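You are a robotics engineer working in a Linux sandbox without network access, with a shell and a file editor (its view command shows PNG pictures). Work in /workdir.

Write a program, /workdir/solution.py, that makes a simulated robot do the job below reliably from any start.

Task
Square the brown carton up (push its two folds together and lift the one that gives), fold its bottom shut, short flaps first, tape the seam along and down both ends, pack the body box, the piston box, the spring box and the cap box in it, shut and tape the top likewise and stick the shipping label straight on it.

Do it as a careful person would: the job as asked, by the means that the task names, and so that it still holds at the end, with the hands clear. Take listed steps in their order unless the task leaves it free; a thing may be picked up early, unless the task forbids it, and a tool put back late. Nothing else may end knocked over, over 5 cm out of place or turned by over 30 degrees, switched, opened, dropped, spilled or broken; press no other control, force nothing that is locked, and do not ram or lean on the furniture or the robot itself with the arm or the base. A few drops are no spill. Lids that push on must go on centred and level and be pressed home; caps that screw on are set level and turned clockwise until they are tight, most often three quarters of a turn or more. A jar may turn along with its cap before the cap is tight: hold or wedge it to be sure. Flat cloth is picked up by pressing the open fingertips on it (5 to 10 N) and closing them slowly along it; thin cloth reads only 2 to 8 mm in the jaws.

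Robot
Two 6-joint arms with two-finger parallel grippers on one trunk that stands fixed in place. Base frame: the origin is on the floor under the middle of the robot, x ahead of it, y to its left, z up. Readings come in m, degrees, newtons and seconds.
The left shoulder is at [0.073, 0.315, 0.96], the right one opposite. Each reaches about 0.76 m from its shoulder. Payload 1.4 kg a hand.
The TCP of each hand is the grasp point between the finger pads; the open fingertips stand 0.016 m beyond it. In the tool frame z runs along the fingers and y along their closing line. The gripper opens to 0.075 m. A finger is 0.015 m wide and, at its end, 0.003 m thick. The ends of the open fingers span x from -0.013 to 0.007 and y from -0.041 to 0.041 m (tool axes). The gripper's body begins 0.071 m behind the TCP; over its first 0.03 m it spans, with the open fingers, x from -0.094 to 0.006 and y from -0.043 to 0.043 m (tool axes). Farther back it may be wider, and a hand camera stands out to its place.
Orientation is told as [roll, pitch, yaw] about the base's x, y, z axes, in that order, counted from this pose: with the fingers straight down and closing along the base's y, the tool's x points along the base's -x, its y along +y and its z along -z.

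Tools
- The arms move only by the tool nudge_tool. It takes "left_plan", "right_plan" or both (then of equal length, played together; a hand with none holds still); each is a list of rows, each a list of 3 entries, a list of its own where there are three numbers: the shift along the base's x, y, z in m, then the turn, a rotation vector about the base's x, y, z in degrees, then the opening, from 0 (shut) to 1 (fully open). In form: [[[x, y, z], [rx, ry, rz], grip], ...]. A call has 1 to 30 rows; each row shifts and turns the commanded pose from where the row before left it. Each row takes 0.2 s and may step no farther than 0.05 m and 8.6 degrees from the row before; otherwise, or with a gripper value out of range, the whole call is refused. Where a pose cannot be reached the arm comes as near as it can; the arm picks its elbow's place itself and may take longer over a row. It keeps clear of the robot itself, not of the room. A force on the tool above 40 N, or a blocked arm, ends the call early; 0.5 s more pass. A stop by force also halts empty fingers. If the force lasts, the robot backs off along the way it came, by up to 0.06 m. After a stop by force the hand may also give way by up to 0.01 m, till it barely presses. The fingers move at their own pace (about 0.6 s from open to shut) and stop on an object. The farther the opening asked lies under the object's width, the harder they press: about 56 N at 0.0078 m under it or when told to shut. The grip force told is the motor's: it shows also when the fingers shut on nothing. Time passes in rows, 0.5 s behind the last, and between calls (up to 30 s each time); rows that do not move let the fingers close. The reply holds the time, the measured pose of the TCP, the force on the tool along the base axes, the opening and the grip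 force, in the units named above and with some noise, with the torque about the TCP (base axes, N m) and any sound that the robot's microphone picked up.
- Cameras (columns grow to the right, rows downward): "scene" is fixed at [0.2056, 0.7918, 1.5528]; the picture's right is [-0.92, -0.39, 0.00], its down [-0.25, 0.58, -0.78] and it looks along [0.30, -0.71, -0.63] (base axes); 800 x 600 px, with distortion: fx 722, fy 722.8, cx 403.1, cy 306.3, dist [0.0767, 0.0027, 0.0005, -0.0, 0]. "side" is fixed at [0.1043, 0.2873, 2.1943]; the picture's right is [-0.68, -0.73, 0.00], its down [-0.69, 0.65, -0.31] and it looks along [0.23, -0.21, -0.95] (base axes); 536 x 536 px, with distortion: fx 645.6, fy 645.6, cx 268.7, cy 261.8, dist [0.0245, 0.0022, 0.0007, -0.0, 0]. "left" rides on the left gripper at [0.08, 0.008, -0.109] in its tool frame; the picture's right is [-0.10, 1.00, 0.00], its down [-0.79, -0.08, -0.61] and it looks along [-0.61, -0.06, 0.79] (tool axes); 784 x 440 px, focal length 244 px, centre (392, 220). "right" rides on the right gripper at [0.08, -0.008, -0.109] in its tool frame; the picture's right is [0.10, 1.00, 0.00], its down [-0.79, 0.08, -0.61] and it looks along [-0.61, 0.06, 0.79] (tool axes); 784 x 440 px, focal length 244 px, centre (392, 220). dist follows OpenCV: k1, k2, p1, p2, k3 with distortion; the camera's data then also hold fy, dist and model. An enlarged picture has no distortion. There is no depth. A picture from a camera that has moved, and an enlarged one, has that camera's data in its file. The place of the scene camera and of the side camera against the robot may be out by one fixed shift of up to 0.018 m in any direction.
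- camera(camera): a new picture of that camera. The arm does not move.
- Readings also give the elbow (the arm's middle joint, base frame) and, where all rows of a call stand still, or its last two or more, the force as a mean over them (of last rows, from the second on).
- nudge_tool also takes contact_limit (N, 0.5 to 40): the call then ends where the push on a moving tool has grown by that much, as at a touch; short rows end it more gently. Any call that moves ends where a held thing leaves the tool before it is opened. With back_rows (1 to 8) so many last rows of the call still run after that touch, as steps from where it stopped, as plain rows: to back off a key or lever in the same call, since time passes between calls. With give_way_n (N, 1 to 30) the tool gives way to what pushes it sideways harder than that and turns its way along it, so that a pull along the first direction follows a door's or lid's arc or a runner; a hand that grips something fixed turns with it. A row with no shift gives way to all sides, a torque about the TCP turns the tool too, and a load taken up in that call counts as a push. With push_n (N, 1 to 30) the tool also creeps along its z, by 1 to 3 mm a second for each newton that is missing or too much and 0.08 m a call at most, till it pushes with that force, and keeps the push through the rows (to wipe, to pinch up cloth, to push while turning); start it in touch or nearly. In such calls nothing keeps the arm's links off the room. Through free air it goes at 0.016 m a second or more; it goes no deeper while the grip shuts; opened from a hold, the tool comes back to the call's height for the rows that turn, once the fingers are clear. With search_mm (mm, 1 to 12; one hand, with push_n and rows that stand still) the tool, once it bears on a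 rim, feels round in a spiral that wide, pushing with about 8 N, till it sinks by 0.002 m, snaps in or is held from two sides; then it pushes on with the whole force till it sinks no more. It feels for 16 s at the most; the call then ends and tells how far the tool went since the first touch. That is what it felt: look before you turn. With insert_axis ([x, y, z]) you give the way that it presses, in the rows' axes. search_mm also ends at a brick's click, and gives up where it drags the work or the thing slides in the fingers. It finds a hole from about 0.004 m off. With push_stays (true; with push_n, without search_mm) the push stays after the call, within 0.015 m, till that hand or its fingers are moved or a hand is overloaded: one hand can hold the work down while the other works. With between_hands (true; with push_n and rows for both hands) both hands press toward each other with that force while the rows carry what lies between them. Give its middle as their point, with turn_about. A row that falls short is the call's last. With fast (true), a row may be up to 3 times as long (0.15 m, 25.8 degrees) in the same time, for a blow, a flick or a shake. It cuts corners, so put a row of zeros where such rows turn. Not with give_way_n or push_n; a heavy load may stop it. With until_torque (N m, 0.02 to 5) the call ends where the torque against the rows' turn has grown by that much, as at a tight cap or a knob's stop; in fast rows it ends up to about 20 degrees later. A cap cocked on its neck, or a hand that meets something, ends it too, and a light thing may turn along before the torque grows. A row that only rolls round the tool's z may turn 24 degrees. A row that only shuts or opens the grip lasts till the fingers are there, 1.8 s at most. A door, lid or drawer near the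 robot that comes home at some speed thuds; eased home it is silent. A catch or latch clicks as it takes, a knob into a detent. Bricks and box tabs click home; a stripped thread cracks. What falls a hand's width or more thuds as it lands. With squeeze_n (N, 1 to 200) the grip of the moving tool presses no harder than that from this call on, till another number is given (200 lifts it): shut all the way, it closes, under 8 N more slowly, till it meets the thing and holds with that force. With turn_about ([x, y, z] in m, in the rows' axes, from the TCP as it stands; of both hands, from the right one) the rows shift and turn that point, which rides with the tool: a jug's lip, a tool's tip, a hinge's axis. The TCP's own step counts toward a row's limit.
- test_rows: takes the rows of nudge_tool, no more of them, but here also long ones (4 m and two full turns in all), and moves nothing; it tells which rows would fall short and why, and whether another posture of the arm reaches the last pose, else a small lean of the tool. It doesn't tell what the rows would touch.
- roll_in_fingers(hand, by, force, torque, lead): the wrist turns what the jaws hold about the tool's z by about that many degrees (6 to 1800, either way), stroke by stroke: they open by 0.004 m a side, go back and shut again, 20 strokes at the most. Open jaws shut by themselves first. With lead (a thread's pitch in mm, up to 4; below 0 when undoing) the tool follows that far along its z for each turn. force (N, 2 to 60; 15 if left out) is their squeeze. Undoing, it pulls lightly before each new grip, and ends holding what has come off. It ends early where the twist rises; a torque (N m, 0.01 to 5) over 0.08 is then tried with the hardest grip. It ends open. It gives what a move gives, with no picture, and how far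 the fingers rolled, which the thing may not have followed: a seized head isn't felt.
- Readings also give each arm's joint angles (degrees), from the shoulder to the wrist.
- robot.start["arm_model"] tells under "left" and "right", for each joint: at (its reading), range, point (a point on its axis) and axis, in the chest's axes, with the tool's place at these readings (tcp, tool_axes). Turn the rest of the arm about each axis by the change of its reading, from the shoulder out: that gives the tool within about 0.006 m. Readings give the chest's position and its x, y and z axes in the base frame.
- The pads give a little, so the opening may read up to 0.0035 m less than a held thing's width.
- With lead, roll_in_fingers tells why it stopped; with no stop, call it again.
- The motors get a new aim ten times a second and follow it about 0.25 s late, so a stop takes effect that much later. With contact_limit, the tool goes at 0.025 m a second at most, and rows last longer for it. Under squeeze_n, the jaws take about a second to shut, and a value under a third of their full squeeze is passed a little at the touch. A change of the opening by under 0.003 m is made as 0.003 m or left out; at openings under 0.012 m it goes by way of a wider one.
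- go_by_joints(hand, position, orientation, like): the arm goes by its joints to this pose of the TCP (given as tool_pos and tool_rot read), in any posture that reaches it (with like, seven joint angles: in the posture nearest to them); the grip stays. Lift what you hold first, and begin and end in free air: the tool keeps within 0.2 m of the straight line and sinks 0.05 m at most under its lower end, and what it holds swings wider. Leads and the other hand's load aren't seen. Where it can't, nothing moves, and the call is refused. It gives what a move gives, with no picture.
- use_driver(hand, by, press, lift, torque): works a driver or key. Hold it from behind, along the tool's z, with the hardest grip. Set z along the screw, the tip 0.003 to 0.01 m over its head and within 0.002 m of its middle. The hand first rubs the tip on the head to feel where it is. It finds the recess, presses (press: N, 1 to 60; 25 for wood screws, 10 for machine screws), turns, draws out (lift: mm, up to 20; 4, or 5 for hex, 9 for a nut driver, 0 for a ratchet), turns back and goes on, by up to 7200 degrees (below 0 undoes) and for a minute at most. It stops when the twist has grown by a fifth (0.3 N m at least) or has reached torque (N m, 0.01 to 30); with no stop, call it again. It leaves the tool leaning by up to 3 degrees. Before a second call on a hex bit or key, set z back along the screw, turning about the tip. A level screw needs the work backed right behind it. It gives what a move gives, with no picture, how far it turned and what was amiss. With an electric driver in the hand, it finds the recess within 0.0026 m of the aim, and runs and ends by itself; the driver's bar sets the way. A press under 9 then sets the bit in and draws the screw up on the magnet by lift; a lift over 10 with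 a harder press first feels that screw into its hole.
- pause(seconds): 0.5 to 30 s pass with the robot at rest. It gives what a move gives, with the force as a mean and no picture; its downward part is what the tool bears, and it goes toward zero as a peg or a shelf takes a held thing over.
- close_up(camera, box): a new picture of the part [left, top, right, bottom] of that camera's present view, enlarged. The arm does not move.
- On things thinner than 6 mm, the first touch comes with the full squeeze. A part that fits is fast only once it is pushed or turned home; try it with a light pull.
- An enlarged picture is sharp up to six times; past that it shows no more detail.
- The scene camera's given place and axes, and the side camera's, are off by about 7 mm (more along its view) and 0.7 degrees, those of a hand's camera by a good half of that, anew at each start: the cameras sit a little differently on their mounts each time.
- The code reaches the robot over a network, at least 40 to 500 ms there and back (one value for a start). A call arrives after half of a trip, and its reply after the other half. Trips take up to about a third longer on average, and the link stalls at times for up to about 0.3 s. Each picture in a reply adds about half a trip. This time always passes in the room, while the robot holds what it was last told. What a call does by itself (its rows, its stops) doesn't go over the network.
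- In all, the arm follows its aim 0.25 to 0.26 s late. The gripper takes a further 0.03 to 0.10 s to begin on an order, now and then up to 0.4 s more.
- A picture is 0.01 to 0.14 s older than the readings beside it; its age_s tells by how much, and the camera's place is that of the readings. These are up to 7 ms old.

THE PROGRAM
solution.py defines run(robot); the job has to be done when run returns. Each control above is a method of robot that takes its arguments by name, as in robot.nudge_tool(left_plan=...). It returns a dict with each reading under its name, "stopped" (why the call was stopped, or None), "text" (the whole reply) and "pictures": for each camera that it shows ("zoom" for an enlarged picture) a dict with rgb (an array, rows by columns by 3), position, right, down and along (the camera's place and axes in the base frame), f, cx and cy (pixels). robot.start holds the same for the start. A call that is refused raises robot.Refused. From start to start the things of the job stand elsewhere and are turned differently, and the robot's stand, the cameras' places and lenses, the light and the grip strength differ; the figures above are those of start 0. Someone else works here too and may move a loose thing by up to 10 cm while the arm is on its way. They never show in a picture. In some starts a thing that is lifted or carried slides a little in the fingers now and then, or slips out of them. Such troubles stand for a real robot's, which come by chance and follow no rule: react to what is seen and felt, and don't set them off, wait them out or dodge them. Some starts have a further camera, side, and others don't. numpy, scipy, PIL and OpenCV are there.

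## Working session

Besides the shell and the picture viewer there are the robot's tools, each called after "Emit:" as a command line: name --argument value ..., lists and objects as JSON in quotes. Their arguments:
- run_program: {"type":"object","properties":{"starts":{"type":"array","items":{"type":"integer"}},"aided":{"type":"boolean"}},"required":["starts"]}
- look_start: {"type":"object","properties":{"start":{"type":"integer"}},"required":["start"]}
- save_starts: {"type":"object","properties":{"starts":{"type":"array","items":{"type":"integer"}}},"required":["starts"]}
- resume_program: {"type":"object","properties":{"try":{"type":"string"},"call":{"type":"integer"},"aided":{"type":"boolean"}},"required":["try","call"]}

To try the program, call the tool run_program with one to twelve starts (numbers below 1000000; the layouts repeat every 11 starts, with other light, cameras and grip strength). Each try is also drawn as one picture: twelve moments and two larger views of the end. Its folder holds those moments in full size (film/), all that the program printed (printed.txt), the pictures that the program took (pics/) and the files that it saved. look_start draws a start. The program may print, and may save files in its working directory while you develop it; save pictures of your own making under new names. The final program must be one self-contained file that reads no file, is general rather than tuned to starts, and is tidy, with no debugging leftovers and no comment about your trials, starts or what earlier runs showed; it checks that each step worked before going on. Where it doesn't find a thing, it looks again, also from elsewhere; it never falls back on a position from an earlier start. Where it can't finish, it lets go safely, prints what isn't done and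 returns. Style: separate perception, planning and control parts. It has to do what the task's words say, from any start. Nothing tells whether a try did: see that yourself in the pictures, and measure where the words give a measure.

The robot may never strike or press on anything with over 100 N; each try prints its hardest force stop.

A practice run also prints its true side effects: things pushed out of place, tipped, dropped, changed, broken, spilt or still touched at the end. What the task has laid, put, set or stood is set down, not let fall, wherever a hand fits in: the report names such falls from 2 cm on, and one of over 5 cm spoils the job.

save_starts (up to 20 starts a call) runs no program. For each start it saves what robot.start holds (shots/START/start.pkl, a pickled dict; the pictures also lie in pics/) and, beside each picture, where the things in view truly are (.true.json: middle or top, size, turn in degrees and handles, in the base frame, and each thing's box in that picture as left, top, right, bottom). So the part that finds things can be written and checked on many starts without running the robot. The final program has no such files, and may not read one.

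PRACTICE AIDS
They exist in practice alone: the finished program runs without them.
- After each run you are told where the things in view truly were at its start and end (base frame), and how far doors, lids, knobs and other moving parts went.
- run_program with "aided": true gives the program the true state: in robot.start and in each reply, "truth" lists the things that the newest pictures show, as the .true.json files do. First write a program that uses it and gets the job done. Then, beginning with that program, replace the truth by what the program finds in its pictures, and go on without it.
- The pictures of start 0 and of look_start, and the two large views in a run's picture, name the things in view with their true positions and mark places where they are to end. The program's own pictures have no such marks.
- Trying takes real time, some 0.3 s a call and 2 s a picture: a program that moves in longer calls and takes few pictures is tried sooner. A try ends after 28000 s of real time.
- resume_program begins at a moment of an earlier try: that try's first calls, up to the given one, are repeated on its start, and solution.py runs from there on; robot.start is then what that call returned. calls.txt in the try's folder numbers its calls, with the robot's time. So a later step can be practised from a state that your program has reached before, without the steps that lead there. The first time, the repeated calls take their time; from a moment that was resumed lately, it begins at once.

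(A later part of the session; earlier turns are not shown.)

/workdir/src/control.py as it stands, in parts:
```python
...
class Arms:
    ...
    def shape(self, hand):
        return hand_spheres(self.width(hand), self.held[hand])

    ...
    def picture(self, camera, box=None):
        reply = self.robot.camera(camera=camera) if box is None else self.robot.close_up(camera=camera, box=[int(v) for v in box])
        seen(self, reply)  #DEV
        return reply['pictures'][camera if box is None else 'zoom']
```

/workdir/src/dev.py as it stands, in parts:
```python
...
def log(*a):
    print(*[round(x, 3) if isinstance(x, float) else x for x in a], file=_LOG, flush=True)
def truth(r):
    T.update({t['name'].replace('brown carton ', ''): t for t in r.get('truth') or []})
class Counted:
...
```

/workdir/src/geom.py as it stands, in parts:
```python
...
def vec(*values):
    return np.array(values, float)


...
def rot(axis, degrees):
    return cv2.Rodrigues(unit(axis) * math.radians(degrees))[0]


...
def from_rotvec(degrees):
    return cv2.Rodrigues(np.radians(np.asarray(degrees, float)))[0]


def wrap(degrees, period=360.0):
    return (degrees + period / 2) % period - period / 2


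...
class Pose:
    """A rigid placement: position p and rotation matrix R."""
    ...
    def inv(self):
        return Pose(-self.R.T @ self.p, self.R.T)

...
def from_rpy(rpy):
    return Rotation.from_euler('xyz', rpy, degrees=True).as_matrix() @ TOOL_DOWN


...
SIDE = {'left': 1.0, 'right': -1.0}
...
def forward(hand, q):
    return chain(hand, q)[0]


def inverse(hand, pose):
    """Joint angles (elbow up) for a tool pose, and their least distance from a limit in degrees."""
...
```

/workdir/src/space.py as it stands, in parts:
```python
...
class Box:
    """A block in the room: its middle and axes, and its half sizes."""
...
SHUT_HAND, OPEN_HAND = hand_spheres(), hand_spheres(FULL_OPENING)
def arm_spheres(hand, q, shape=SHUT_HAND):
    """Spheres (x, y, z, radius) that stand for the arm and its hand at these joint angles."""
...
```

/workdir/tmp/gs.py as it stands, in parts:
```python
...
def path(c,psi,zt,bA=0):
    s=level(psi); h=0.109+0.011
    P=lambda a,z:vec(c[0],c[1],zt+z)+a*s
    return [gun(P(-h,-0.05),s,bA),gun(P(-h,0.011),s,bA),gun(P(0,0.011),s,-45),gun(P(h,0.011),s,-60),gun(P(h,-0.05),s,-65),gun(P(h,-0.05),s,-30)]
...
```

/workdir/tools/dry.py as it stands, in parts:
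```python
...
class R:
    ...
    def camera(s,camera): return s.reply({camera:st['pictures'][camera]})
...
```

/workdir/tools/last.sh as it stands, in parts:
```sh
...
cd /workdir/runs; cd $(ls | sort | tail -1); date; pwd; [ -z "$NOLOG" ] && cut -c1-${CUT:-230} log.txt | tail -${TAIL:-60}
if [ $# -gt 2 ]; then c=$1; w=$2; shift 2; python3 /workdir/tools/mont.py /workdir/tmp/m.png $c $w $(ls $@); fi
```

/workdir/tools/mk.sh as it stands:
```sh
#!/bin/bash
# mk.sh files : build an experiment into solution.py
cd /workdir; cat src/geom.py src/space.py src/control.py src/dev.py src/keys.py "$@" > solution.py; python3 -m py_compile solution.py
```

```bash
cd /workdir; cat > src/vision.py <<'E'


# ---------------------------------------------------------------------------
# Perception: pictures and outlines
# ---------------------------------------------------------------------------

# Colours by their tint (log red/green, log green/blue, against white): hue in degrees, its tolerance, strength range.
COLOURS = {'card': (55, 17, 0.19, 0.53), 'tape': (56, 11, 0.54, 1.3), 'red': (3, 20, 0.42, 3), 'green': (146, 28, 0.27, 3),
           'yellow': (79, 11, 0.5, 3), 'blue': (-132, 28, 0.3, 3)}


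def ramp(values, width):
    return np.clip(values / width + 0.5, 0, 1)


class View:
    """A picture, with the place and axes (right, down, along) of its camera."""

    def __init__(self, picture, pose=None, white=None):
        self.rgb = np.ascontiguousarray(picture['rgb'])
        self.pose = pose or Pose(picture['position'], nearest_axes(np.array([picture[k] for k in ('right', 'down', 'along')], float).T))
        self.focus = vec(picture['f'], picture.get('fy', picture['f']))
        self.centre = vec(picture['cx'], picture['cy'])
        self.bend = (list(picture.get('dist', ())) + [0.0] * 4)[:4]
        self.size = vec(*self.rgb.shape[1::-1])
        logs = np.log(cv2.GaussianBlur(self.rgb.astype(np.float32), (0, 0), 0.6) + 6)
        tint = np.dstack([logs[..., 0] - logs[..., 1], logs[..., 1] - logs[..., 2], logs.mean(axis=2)])
        self.white = self._white(tint[::4, ::4].reshape(-1, 3)) if white is None else white
        self.tint = tint - self.white.astype(np.float32)
        self._shares = {}

    @staticmethod
    def _white(tints):
        """The tint of the plain, light surfaces that fill much of any picture."""
        light = tints[tints[:, 2] > np.percentile(tints[:, 2], 40)]
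        white = np.zeros(3)
        for limit in (0.3, 0.2, 0.12):
            near = light[np.hypot(*(light[:, :2] - white[:2]).T) < limit]
            white = np.median(near, axis=0) if len(near) > 20 else white
        return white

    def share(self, colour):
        """How much each pixel is of this colour, from 0 to 1."""
        if colour not in self._shares:
            a, b, light = np.moveaxis(self.tint, 2, 0)
            strength = np.hypot(a, b)
            if colour == 'dark':
                share = ramp(-0.62 - light, 0.3) * ramp(0.2 - strength, 0.1)
            elif colour == 'white':
                share = ramp(light + 0.45, 0.3) * ramp(0.19 - strength, 0.15)
            elif colour == 'brown':
                share = np.minimum(self.share('card') + self.share('tape'), 1)
            else:
                hue, spread, weakest, strongest = COLOURS[colour]
                off = np.abs(wrap(np.degrees(np.arctan2(b, a)) - hue))
                share = ramp(spread - off, 8) * ramp(strength - weakest, 0.7 * weakest) * ramp(strongest - strength, 0.1)
            self._shares[colour] = share.astype(np.float32)
        return self._shares[colour]

    def project(self, points, pose=None):
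        pose = pose or self.pose
        local = (np.atleast_2d(points) - pose.p) @ pose.R
        flat = local[:, :2] / np.maximum(local[:, 2:], 0.01)
        if self.bend[0]:
            square = np.minimum((flat ** 2).sum(axis=1, keepdims=True), 2)
            flat = flat * (1 + self.bend[0] * square + self.bend[1] * square ** 2)
        return self.centre + self.focus * flat

    def rays(self, pixels):
        bent = flat = (np.atleast_2d(pixels) - self.centre) / self.focus
        for _ in range(4 if self.bend[0] else 0):
            square = (flat ** 2).sum(axis=1, keepdims=True)
            flat = bent / (1 + self.bend[0] * square + self.bend[1] * square ** 2)
        rays = np.column_stack([flat, np.ones(len(flat))]) @ self.pose.R.T
        return rays / np.linalg.norm(rays, axis=1, keepdims=True)

    def lookup(self, image, pixels):
        """The image's values at these places (rows by columns by 2); not a number beyond its border."""
        return cv2.remap(image, pixels.astype(np.float32), None, cv2.INTER_LINEAR, borderValue=np.nan)


def nearest_axes(matrix):
    u, _, v = np.linalg.svd(matrix)
    return u @ v


def hits(boxes, eye, rays):
    """How far each ray goes till it meets each block (blocks by rays); infinite where it misses."""
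    axes = np.array([box.frame.R for box in boxes])
    halves = np.array([box.half for box in boxes])[:, None]
    start = (eye - np.array([box.frame.p for box in boxes]))[:, None] @ axes
    slope = rays @ axes + 1e-12
    a, b = (-halves - start) / slope, (halves - start) / slope
    near, far = np.minimum(a, b).max(axis=2), np.maximum(a, b).min(axis=2)
    return np.where((near <= far) & (far > 0), near, np.inf)


def hidden(spheres, eye, points):
    """Which of the points lie behind any of the spheres."""
    if spheres is None:
        return np.zeros(len(points), bool)
    spheres = spheres[np.linalg.norm(spheres[:, :3] - eye, axis=1) > spheres[:, 3] + 0.02]
    reach = np.linalg.norm(points - eye, axis=1, keepdims=True)
    along = np.clip((points - eye) / reach @ (spheres[:, :3] - eye).T, 0, reach)
    nearest = eye + along[..., None] * ((points - eye) / reach)[:, None]
    return (np.linalg.norm(nearest - spheres[:, :3], axis=2) < spheres[:, 3] + 0.004).any(axis=1)


def rims(box, eye, spacing):
    """Points along the edges that outline a block from the eye, with their directions, in the block's axes."""
    local = (eye - box.frame.p) @ box.frame.R
    points, directions = [], []
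    for k in range(3):
        i, j = (k + 1) % 3, (k + 2) % 3
        n = int(2 * box.half[k] / spacing)
        for si, sj in itertools.product((-1, 1), repeat=2):
            if n and (si * local[i] > box.half[i]) != (sj * local[j] > box.half[j]):
                row = np.zeros((n, 3))
                row[:, i], row[:, j], row[:, k] = si * box.half[i], sj * box.half[j], ((np.arange(n) + 0.5) * 2 / n - 1) * box.half[k]
                points.append(row)
                directions.append(np.tile(np.eye(3)[k], (n, 1)))
    return (np.vstack(points), np.vstack(directions)) if points else (np.zeros((0, 3)), np.zeros((0, 3)))


class Matches:
    """Points on the outlines of coloured blocks, each with the place where a view shows that outline."""

    def __init__(self, view, parts, reach, spheres=None, spacing=0.008):
        boxes, eye = [box for box, _ in parts], view.pose.p
        found = [(i, *rims(box, eye, spacing)) for i, (box, colour) in enumerate(parts) if colour]
        index = np.concatenate([np.full(len(local), i) for i, local, _ in found])
        local = np.vstack([local for _, local, _ in found])
        points = self._placed(boxes, index, local)
        tangents = self._placed(boxes, index, local + 1e-3 * np.vstack([along for _, _, along in found]))
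        pixels = view.project(points)
        normals = (view.project(tangents) - pixels) @ [[0, 1], [-1, 0]]
        normals /= np.linalg.norm(normals, axis=1, keepdims=True) + 1e-12
        outward = ((pixels - view.project(np.array([box.frame.p for box in boxes]))[index]) * normals).sum(axis=1)
        normals *= np.where(outward < 0, -1, 1)[:, None]
        colours = np.array([colour or '' for _, colour in parts])
        distance = np.linalg.norm(points - eye, axis=1)
        keep = (points - eye) @ view.pose.R[:, 2] > 0.03
        keep &= hits(boxes, eye, (points - eye) / distance[:, None]).min(axis=0) > distance - 0.003
        for beyond in (1.5, 4.0):
            behind = hits(boxes, eye, view.rays(pixels + beyond * normals))
            keep &= np.isinf(behind.min(axis=0)) | (colours[behind.argmin(axis=0)] != colours[index])
        keep &= ~hidden(spheres, eye, points) & np.all((pixels > 2) & (pixels < view.size - 3), axis=1)
        self.expected = keep.sum()
        shift, quality = np.zeros(len(points)), np.zeros(len(points))
        for colour in set(colours[index[keep]]):
            chosen = keep & (colours[index] == colour)
            shift[chosen], quality[chosen] = self._search(view, colour, pixels[chosen], normals[chosen], reach)
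        keep &= quality > 0.4
        self.view, self.index, self.local, self.normals = view, index[keep], local[keep], normals[keep]
        self.targets = (pixels + shift[:, None] * normals)[keep]

    @staticmethod
    def _placed(boxes, index, local):
        axes, middles = np.array([box.frame.R for box in boxes]), np.array([box.frame.p for box in boxes])
        return np.einsum('nij,nj->ni', axes[index], local) + middles[index]

    @staticmethod
    def _search(view, colour, pixels, normals, reach):
        """Where along each normal the colour ends, and how clearly."""
        depth = int(np.clip(reach / 2, 2, 6))
        steps = np.arange(-round(reach) - depth, round(reach) + depth + 1)
        profile = view.lookup(view.share(colour), pixels[:, None] + steps[:, None] * normals[:, None])
        kernel = np.r_[np.ones(depth), 0, -np.ones(depth)] / depth
        drop = np.nan_to_num(np.lib.stride_tricks.sliding_window_view(profile, len(kernel), axis=1) @ kernel)
        offsets = steps[depth:-depth]
        top = (drop * (1 - 0.4 * np.abs(offsets) / reach)).argmax(axis=1)
        near = np.maximum(drop, 0) ** 2 * (np.abs(np.arange(len(offsets)) - top[:, None]) <= 2)
        return near @ offsets / (near.sum(axis=1) + 1e-9), drop[np.arange(len(top)), top]

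    def misses(self, parts, pose=None):
        """How far, in pixels, the outlines of these parts lie from the places found."""
        points = self._placed([box for box, _ in parts], self.index, self.local)
        return ((self.view.project(points, pose) - self.targets) * self.normals).sum(axis=1)


def solve(misses, start, spread, centre, scale, rounds=4):
    """Robust least squares: parameters that make the misses small, drawn weakly toward `centre`."""
    values = np.array(start, float)
    for _ in range(rounds):
        now = misses(values)
        slope = np.array([(misses(values + 1e-3 * step) - now) / 1e-3 for step in np.diag(spread)]).T
        weighted = slope.T / (1 + (now / scale) ** 2) / (4 * max(scale, 1.5) ** 2)
        values = values - spread * np.linalg.solve(weighted @ slope + np.eye(len(values)), weighted @ now + (values - centre) / spread)
    return values


def nudged(pose, values):
    """A pose shifted by the first three values and turned by the rotation vector in the last three."""
    return Pose(pose.p + values[:3], from_rotvec(values[3:6]) @ pose.R)
E
sed -i 's#src/space.py src/control.py#src/space.py src/vision.py src/control.py#' tools/mk.sh
cat > tools/lib.py <<'E'
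import pickle, json, glob, sys, os
exec(''.join(open('/workdir/src/%s.py' % n).read() for n in ('geom', 'space', 'vision', 'model') if os.path.exists('/workdir/src/%s.py' % n)))
np.set_printoptions(precision=3, suppress=True, linewidth=170)
def loadshot(f):
    d = pickle.load(open(f[:-4] + '.pkl', 'rb')); d['pic']['rgb'] = cv2.imread(f)[:, :, ::-1]; return d
def truths(n):
    T = {}
    for k in [k for k in range(20) if k % 11 == n % 11]:
        for f in glob.glob(f'/workdir/shots/{k}/pics/*.true.json'):
            for t in json.load(open(f))['things']: T[t['name'].replace('brown carton ', '')] = t
    return T
def draw(view, parts, im=None, col=(255, 0, 255)):
    im = view.rgb.copy() if im is None else im
    for box, c in parts:
        if c:
            P = box.frame * rims(box, view.pose.p, 0.004)[0]
            for u, v in view.project(P[(P - view.pose.p) @ view.pose.R[:, 2] > 0.03]):
                if 0 <= u < im.shape[1] - 1 and 0 <= v < im.shape[0] - 1: im[int(v + .5), int(u + .5)] = col
    return im
def sheet(ims, cols, w, out='/workdir/tmp/m.png'):
    h = max(int(i.shape[0] * w / i.shape[1]) for i in ims)
    ims = [cv2.resize(np.ascontiguousarray(i), (w, int(i.shape[0] * w / i.shape[1])), interpolation=cv2.INTER_AREA) for i in ims]
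    ims = [np.pad(i, ((0, h - i.shape[0]), (0, 0), (0, 0))) for i in ims]; ims += [ims[0] * 0] * (-len(ims) % cols)
    cv2.imwrite(out, np.vstack([np.hstack(ims[i:i + cols]) for i in range(0, len(ims), cols)])[:, :, ::-1])
E
cat > src/model.py <<'E'


# ---------------------------------------------------------------------------
# The things of the job
# ---------------------------------------------------------------------------

CARD = 0.004
LENGTH, WIDTH, DEPTH, FLAP = 0.21, 0.15, 0.096, 0.076
SHORT_INSET, SHORT_GAP = 0.004, 0.003
GOODS = {'body box': 'red', 'piston box': 'green', 'spring box': 'yellow', 'cap box': 'blue'}
GOODS_HALF = vec(0.024, 0.044, 0.017)


def wall_frames(opening):
    """Each wall's middle on its inner face, in the carton's axes: x round the tube, y along it, z inward.

    The carton's axes lie in the middle of its front wall, whose bottom flap is at -y and whose inside faces +z."""
    up = vec(math.cos(math.radians(opening)), 0, math.sin(math.radians(opening)))
    a, b = vec(-LENGTH / 2, 0, CARD / 2), vec(LENGTH / 2, 0, CARD / 2)
    return {'front': Pose((a + b) / 2), 'right': Pose(b + WIDTH / 2 * up, rot(Y, -opening)),
            'back': Pose((a + b) / 2 + WIDTH * up, rot(Y, 180)), 'left': Pose(a + WIDTH / 2 * up, rot(Y, 180 - opening))}


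def carton_boxes(pose, opening, flaps):
    """The walls and flaps as blocks. `flaps` gives the inward fold of each (wall, end); the bottom end is -1."""
    boxes = {}
    for wall, frame in wall_frames(opening).items():
        short = wall in ('left', 'right')
        half_span, half_depth = (WIDTH if short else LENGTH) / 2, DEPTH / 2 - SHORT_INSET * short
        frame = pose * frame
        boxes[wall] = Box(frame * Pose((0, 0, -CARD / 2)), (half_span, half_depth, CARD / 2))
        for end in (-1, 1):
            hinge = frame * Pose((0, end * half_depth, 0), rot(X, end * flaps.get((wall, end), 0.0)))
            boxes[wall, end] = Box(hinge * Pose((0, end * FLAP / 2, -CARD / 2)), (half_span - SHORT_GAP * short, FLAP / 2, CARD / 2))
    return boxes
E
cat > tmp/cal.py <<'E'
exec(open('/workdir/tools/lib.py').read())
out={}; ims=[]
for n in (5,3,16):
    T=truths(n); P=lambda k:Pose(T[k]['centre'],rot(Z,T[k]['yaw']))
    parts=[(Box(P(k),GOODS_HALF),c) for k,c in GOODS.items()]+[(b,'card') for b in carton_boxes(P('brown carton'),2,{}).values()]+[(Box(P('grey goods tray'),(0.095,0.125,0.005)),None)]
    for f in sorted(glob.glob(f'/workdir/runs/021_start{n}/[lr]*[0-9].png')):
        d=loadshot(f); hand=os.path.basename(f)[:-6]; v=View(d['pic']); P0=v.pose; r=d['state']
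        q={h:inverse(h,Pose(r[h+'_tool_pos'],from_rpy(r[h+'_tool_rot'])))[0] for h in SIDE}
        sp=np.vstack([arm_spheres(h,q[h],OPEN_HAND) for h in SIDE])
        x=np.zeros(6)
        for reach in (30,22,15,10,6,4,3):
            m=Matches(v,parts,reach,sp)
            if len(m.index)<10: break
            x=solve(lambda p:m.misses(parts,nudged(P0,p)),x,vec(.012,.012,.012,4,4,4),np.zeros(6),reach/3)
            v.pose=nudged(P0,x)
        e=m.misses(parts); ok=(abs(e)<1).sum()
        tool=forward(hand,q[hand]); true=v.pose*P0.inv()*tool
        out[n,hand,f[-6:-4]]=(q[hand],P0.p,P0.R,x,ok,m.expected,m,parts)
        if n==5: print(n,hand[0],q[hand].round(),ok,m.expected,(1000*x[:3]).round(),x[3:].round(1),'tcp',(1000*(true.p-tool.p)).round(),'tool rot',(x[3:]@tool.R).round(1))
        if f[-6:-4] in('02','11'): ims.append(draw(v,parts))
sheet(ims[:4],2,784)
E
cat >> tmp/cal.py <<'E'
print([(k,round(np.mean([v[4]/max(v[5],1) for kk,v in out.items() if kk[:2]==k]),2)) for k in {kk[:2] for kk in out}])
E
python3 tmp/cal.py
```

```text
5 l [-19.   1. 110.  75.  69. -81.] 173 224 [  2.  -2. -11.] [-0.8 -0.6  0.5] tcp [ 4. -3. -9.] tool rot [-0.3 -1.1 -0.3]
5 l [  5.  -7. 105.  73. 103. -11.] 163 227 [-2.  2. -7.] [-0.6 -0.1  0.8] tcp [-1.  2. -7.] tool rot [ 0.5 -0.  -0.8]
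5 l [ -3.   5. 113.  52.  88.  10.] 142 219 [-0.  4. -9.] [-0.7 -0.1  0.2] tcp [ 0.  3. -9.] tool rot [ 0.6  0.  -0.3]
5 l [-24. -10. 132.  24.  72.  14.] 156 209 [  4.   4. -11.] [-1.2 -0.3 -0.4] tcp [  4.   3. -11.] tool rot [ 1.2  0.4 -0.4]
5 l [  1.  -3. 139.  14.  86.  -2.] 164 229 [ 3.  4. -5.] [-0.7  0.   0.3] tcp [ 3.  3. -5.] tool rot [ 0.5 -0.1 -0.6]
5 l [-16. -32. 136.  39. 112.   2.] 138 184 [  1.   5. -10.] [-0.8 -0.6 -0.4] tcp [  2.   4. -10.] tool rot [ 1.  -0.2 -0.4]
5 l [-22. -14. 140.  32. 100.  52.] 101 134 [-3.  3. -4.] [-1.   0.2 -0.1] tcp [-3.  2. -6.] tool rot [ 0.   1.  -0.1]
5 l [-12. -29. 144.  37.  96.  74.] 93 138 [-2.  3. -8.] [-0.3  0.1  0.3] tcp [-3.  2. -9.] tool rot [-0.2  0.1 -0.4]
5 l [ 18.  -8. 115.  59.  98.  69.] 135 196 [-4.  8. -9.] [-0.2 -0.1  0.2] tcp [-4.  8. -9.] tool rot [ 0.2  0.1 -0.2]
5 l [-17.   6.  94.  41.  90. 101.] 125 145 [-1.  6. -9.] [-1.5  0.4 -0.4] tcp [ -2.   4. -11.] tool rot [-1.1  1.  -0.5]
5 l [-22.  23.  88.  64.  92.  97.] 92 103 [ -4.  -1. -10.] [-0.6  0.1 -0.1] tcp [ -4.  -2. -10.] tool rot [-0.4  0.5  0. ]
5 l [ 35.  42.  55.  76. 114.  68.] 139 219 [-0.  9. -7.] [ 0.3 -0.1  0.1] tcp [-1. 10. -6.] tool rot [-0.3 -0.3 -0.1]
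5 l [ 55.  16.  95.  63. 120.  39.] 159 234 [ 3.  3. -6.] [ 0.7 -0.3  0.5] tcp [ 4.  5. -6.] tool rot [-0.9  0.1 -0.2]
5 l [ 17.  47.  76.  74. 154.   2.] 59 97 [ 3.  4. -8.] [ 0.6 -1.  -0.1] tcp [ 5.  5. -6.] tool rot [-0.9 -0.2 -0.7]
5 l [ 38. -20. 159. -10. 131.  75.] 112 162 [ 3.  9. -9.] [ 0.8  0.  -0.2] tcp [ 3.  9. -8.] tool rot [-0.  -0.2  0.7]
5 l [  1.   9. 141. -32. 125.  93.] 70 98 [ 2.  5. -6.] [-0.5  0.9 -0.6] tcp [ 3.  4. -7.] tool rot [-0.9  0.7  0.4]
5 l [-10.  -6. 152. -33. 115.  96.] 67 79 [ 1.  6. -7.] [-1.   0.5 -0.6] tcp [ 2.  5. -9.] tool rot [-0.9  0.8 -0.2]
5 l [ -7. -35. 156. -11.  95.  68.] 78 98 [ 3.  5. -5.] [-0.4  0.6 -0.2] tcp [ 3.  5. -7.] tool rot [-0.5  0.5 -0.2]
5 l [-42.  19. 135.   5.  32.   9.] 124 157 [ 6. -4. -9.] [-1.1 -0.6  0.5] tcp [ 6. -4. -8.] tool rot [ 1.1 -0.4 -0.7]
5 l [-18.  -5. 150. -16.  83. -54.] 140 197 [ 5.  1. -5.] [-1.2 -0.1  0.3] tcp [ 5.  0. -4.] tool rot [ 0.4 -0.4 -1.1]
5 r [  8.   7. 111.  33.  78. -33.] 125 204 [ 2. -7.  8.] [-1.3 -1.8  1.4] tcp [ 2. -6.  9.] tool rot [ 1.2 -0.6 -2.3]
5 r [ 17.  14.  83.  61.  56. -50.] 172 225 [ 4. -5.  6.] [-0.5 -2.8  1.3] tcp [ 3. -5.  6.] tool rot [ 1.3 -0.2 -2.8]
5 r [ 26.  20.  73.  58.  56. -55.] 135 185 [ 2. -3.  7.] [-0.4 -2.8  1.1] tcp [ 1. -3.  6.] tool rot [ 1.3  0.2 -2.7]
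5 r [ 26.  43.  60.  57.  64. -75.] 164 196 [3. 2. 8.] [-0.3 -2.3  2. ] tcp [1. 1. 7.] tool rot [ 0.9  0.4 -2.9]
5 r [ 50.  44.  68.  21. 102. -53.] 96 127 [-0. -1. 10.] [-0.7 -1.4  1.7] tcp [-3. -1. 10.] tool rot [ 0.5 -0.7 -2.1]
5 r [ 45.  23.  94.  16.  91. -60.] 118 169 [-1. -2.  9.] [-0.6 -1.7  1.6] tcp [-3. -2.  9.] tool rot [ 0.7 -0.4 -2.3]
5 r [ 56.  18. 115.   5. 102. -61.] 111 151 [-3. -3.  8.] [-0.6 -2.   1.6] tcp [-4. -3.  8.] tool rot [ 1.1 -0.3 -2.3]
5 r [ 58.  -6. 136. -22. 109. -97.] 123 201 [-12.   3.   3.] [-1.1 -2.4  0.5] tcp [-10.   2.   2.] tool rot [ 1.2  0.5 -2.4]
5 r [ 14.  24. 146. -59.  57. -85.] 123 217 [-4. -8. 13.] [-1.2 -2.2  0.5] tcp [-5. -8. 11.] tool rot [ 0.6  0.1 -2.5]
5 r [  9.  -3. 141. -24.  53. -53.] 157 213 [-1. -4. 10.] [-1.2 -2.4  0.6] tcp [-3. -3.  9.] tool rot [ 0.6 -0.4 -2.7]
5 r [ 18.   9. 127.   1.  50. -26.] 125 236 [  3. -12.  11.] [-0.9 -2.4  0.5] tcp [  2. -11.  11.] tool rot [ 1.  -0.1 -2.5]
5 r [ 41.   1. 127.  -4.  56. -10.] 98 155 [-2. -4.  2.] [-0.1 -3.3 -0. ] tcp [-4. -4.  4.] tool rot [ 1.4 -0.8 -2.9]
5 r [ 47.  11. 111.  29.  96.  28.] 131 220 [-3. -6.  2.] [-0.7 -2.5  1.7] tcp [-2. -4.  6.] tool rot [ 0.4 -1.8 -2.4]
5 r [ 53.  13. 110.  25. 115.   7.] 116 210 [-2. -4.  3.] [-0.7 -2.1  1.8] tcp [-2. -1.  6.] tool rot [ 0.7 -1.8 -2.1]
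5 r [ 51.  34.  78.  45.  79. -11.] 104 151 [ 0. -1.  3.] [ 0.  -2.7  2. ] tcp [-1. -0.  4.] tool rot [ 1.3 -0.9 -2.9]
5 r [ 69.  42.  71.  24. 102.  21.] 107 166 [-2. -2. -3.] [-0.5 -2.9  0.8] tcp [-3. -1.  0.] tool rot [ 1.  -1.6 -2.4]
5 r [ 65.  37.  59.  67. 133.  41.] 157 219 [-10.   2.  -2.] [-1.3 -1.9  1.5] tcp [-10.   5.   2.] tool rot [ 0.5 -2.  -1.8]
5 r [ 26.   7. 126.  11.  47. -51.] 124 187 [ 2. -5.  8.] [-0.4 -2.9  1.1] tcp [-1. -5.  7.] tool rot [ 0.8  0.2 -3. ]
5 r [ 58.  14. 134. -34. 106. -29.] 104 158 [-5. -5.  6.] [-0.7 -2.5  0.5] tcp [-7. -4.  7.] tool rot [ 1.2 -1.  -2.2]
5 r [ 8. 47. 60. 59. 35. -8.] 158 229 [ 2. -4. -0.] [-0.9 -2.9  1. ] tcp [ 1. -3.  2.] tool rot [ 1.1 -0.4 -3. ]
[((3, 'right'), np.float64(0.78)), ((5, 'right'), np.float64(0.67)), ((3, 'left'), np.float64(0.76)), ((5, 'left'), np.float64(0.73)), ((16, 'right'), np.float64(0.79)), ((16, 'left'), np.float64(0.79))]
```

View /workdir/tmp/m.png

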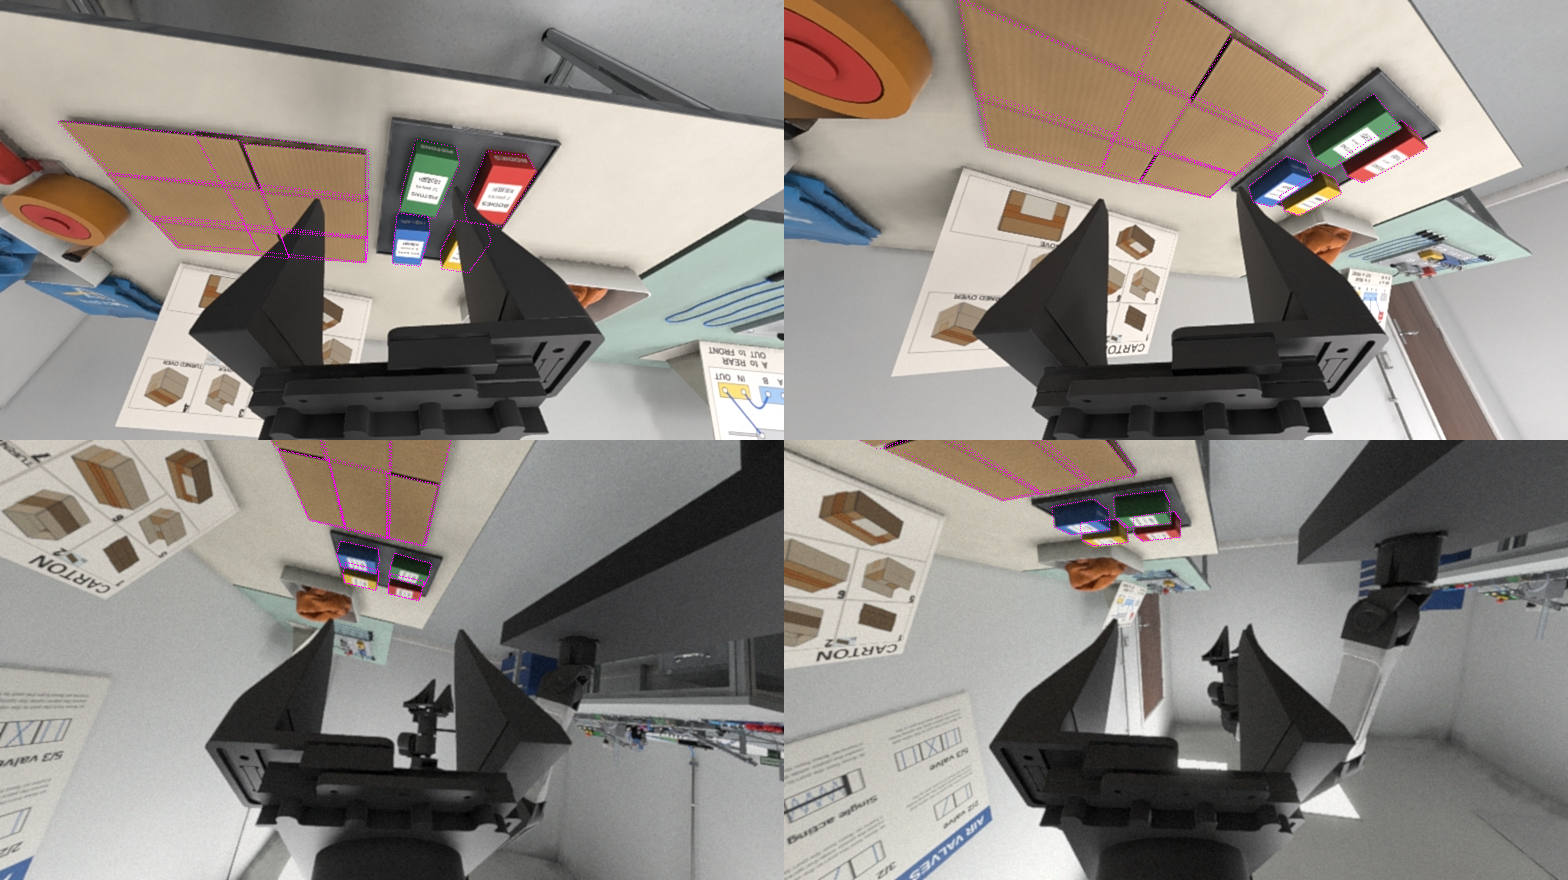

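```bash
cd /workdir; ls; wc -l src/*.py tools/* exp/*
```

```text
__pycache__
exp
old
pics
runs
shots
solution.py
src
start0
tmp
tools
  159 src/control.py
   82 src/dev.py
  201 src/geom.py
   10 src/keys.py
   35 src/model.py
  164 src/space.py
  194 src/vision.py
   33 tools/dry.py
   13 tools/fitk.py
    4 tools/last.sh
   24 tools/lib.py
    3 tools/mk.sh
   15 tools/mont.py
   26 tools/rect.py
   23 exp/e1.py
   87 exp/e10.py
   74 exp/e11.py
   56 exp/e12.py
   71 exp/e13.py
   21 exp/e14.py
   28 exp/e2.py
   24 exp/e3.py
   25 exp/e4.py
   19 exp/e5.py
   28 exp/e6.py
   73 exp/e7.py
   85 exp/e8.py
   67 exp/e9.py
    9 exp/gunlib.py
 1653 total
```

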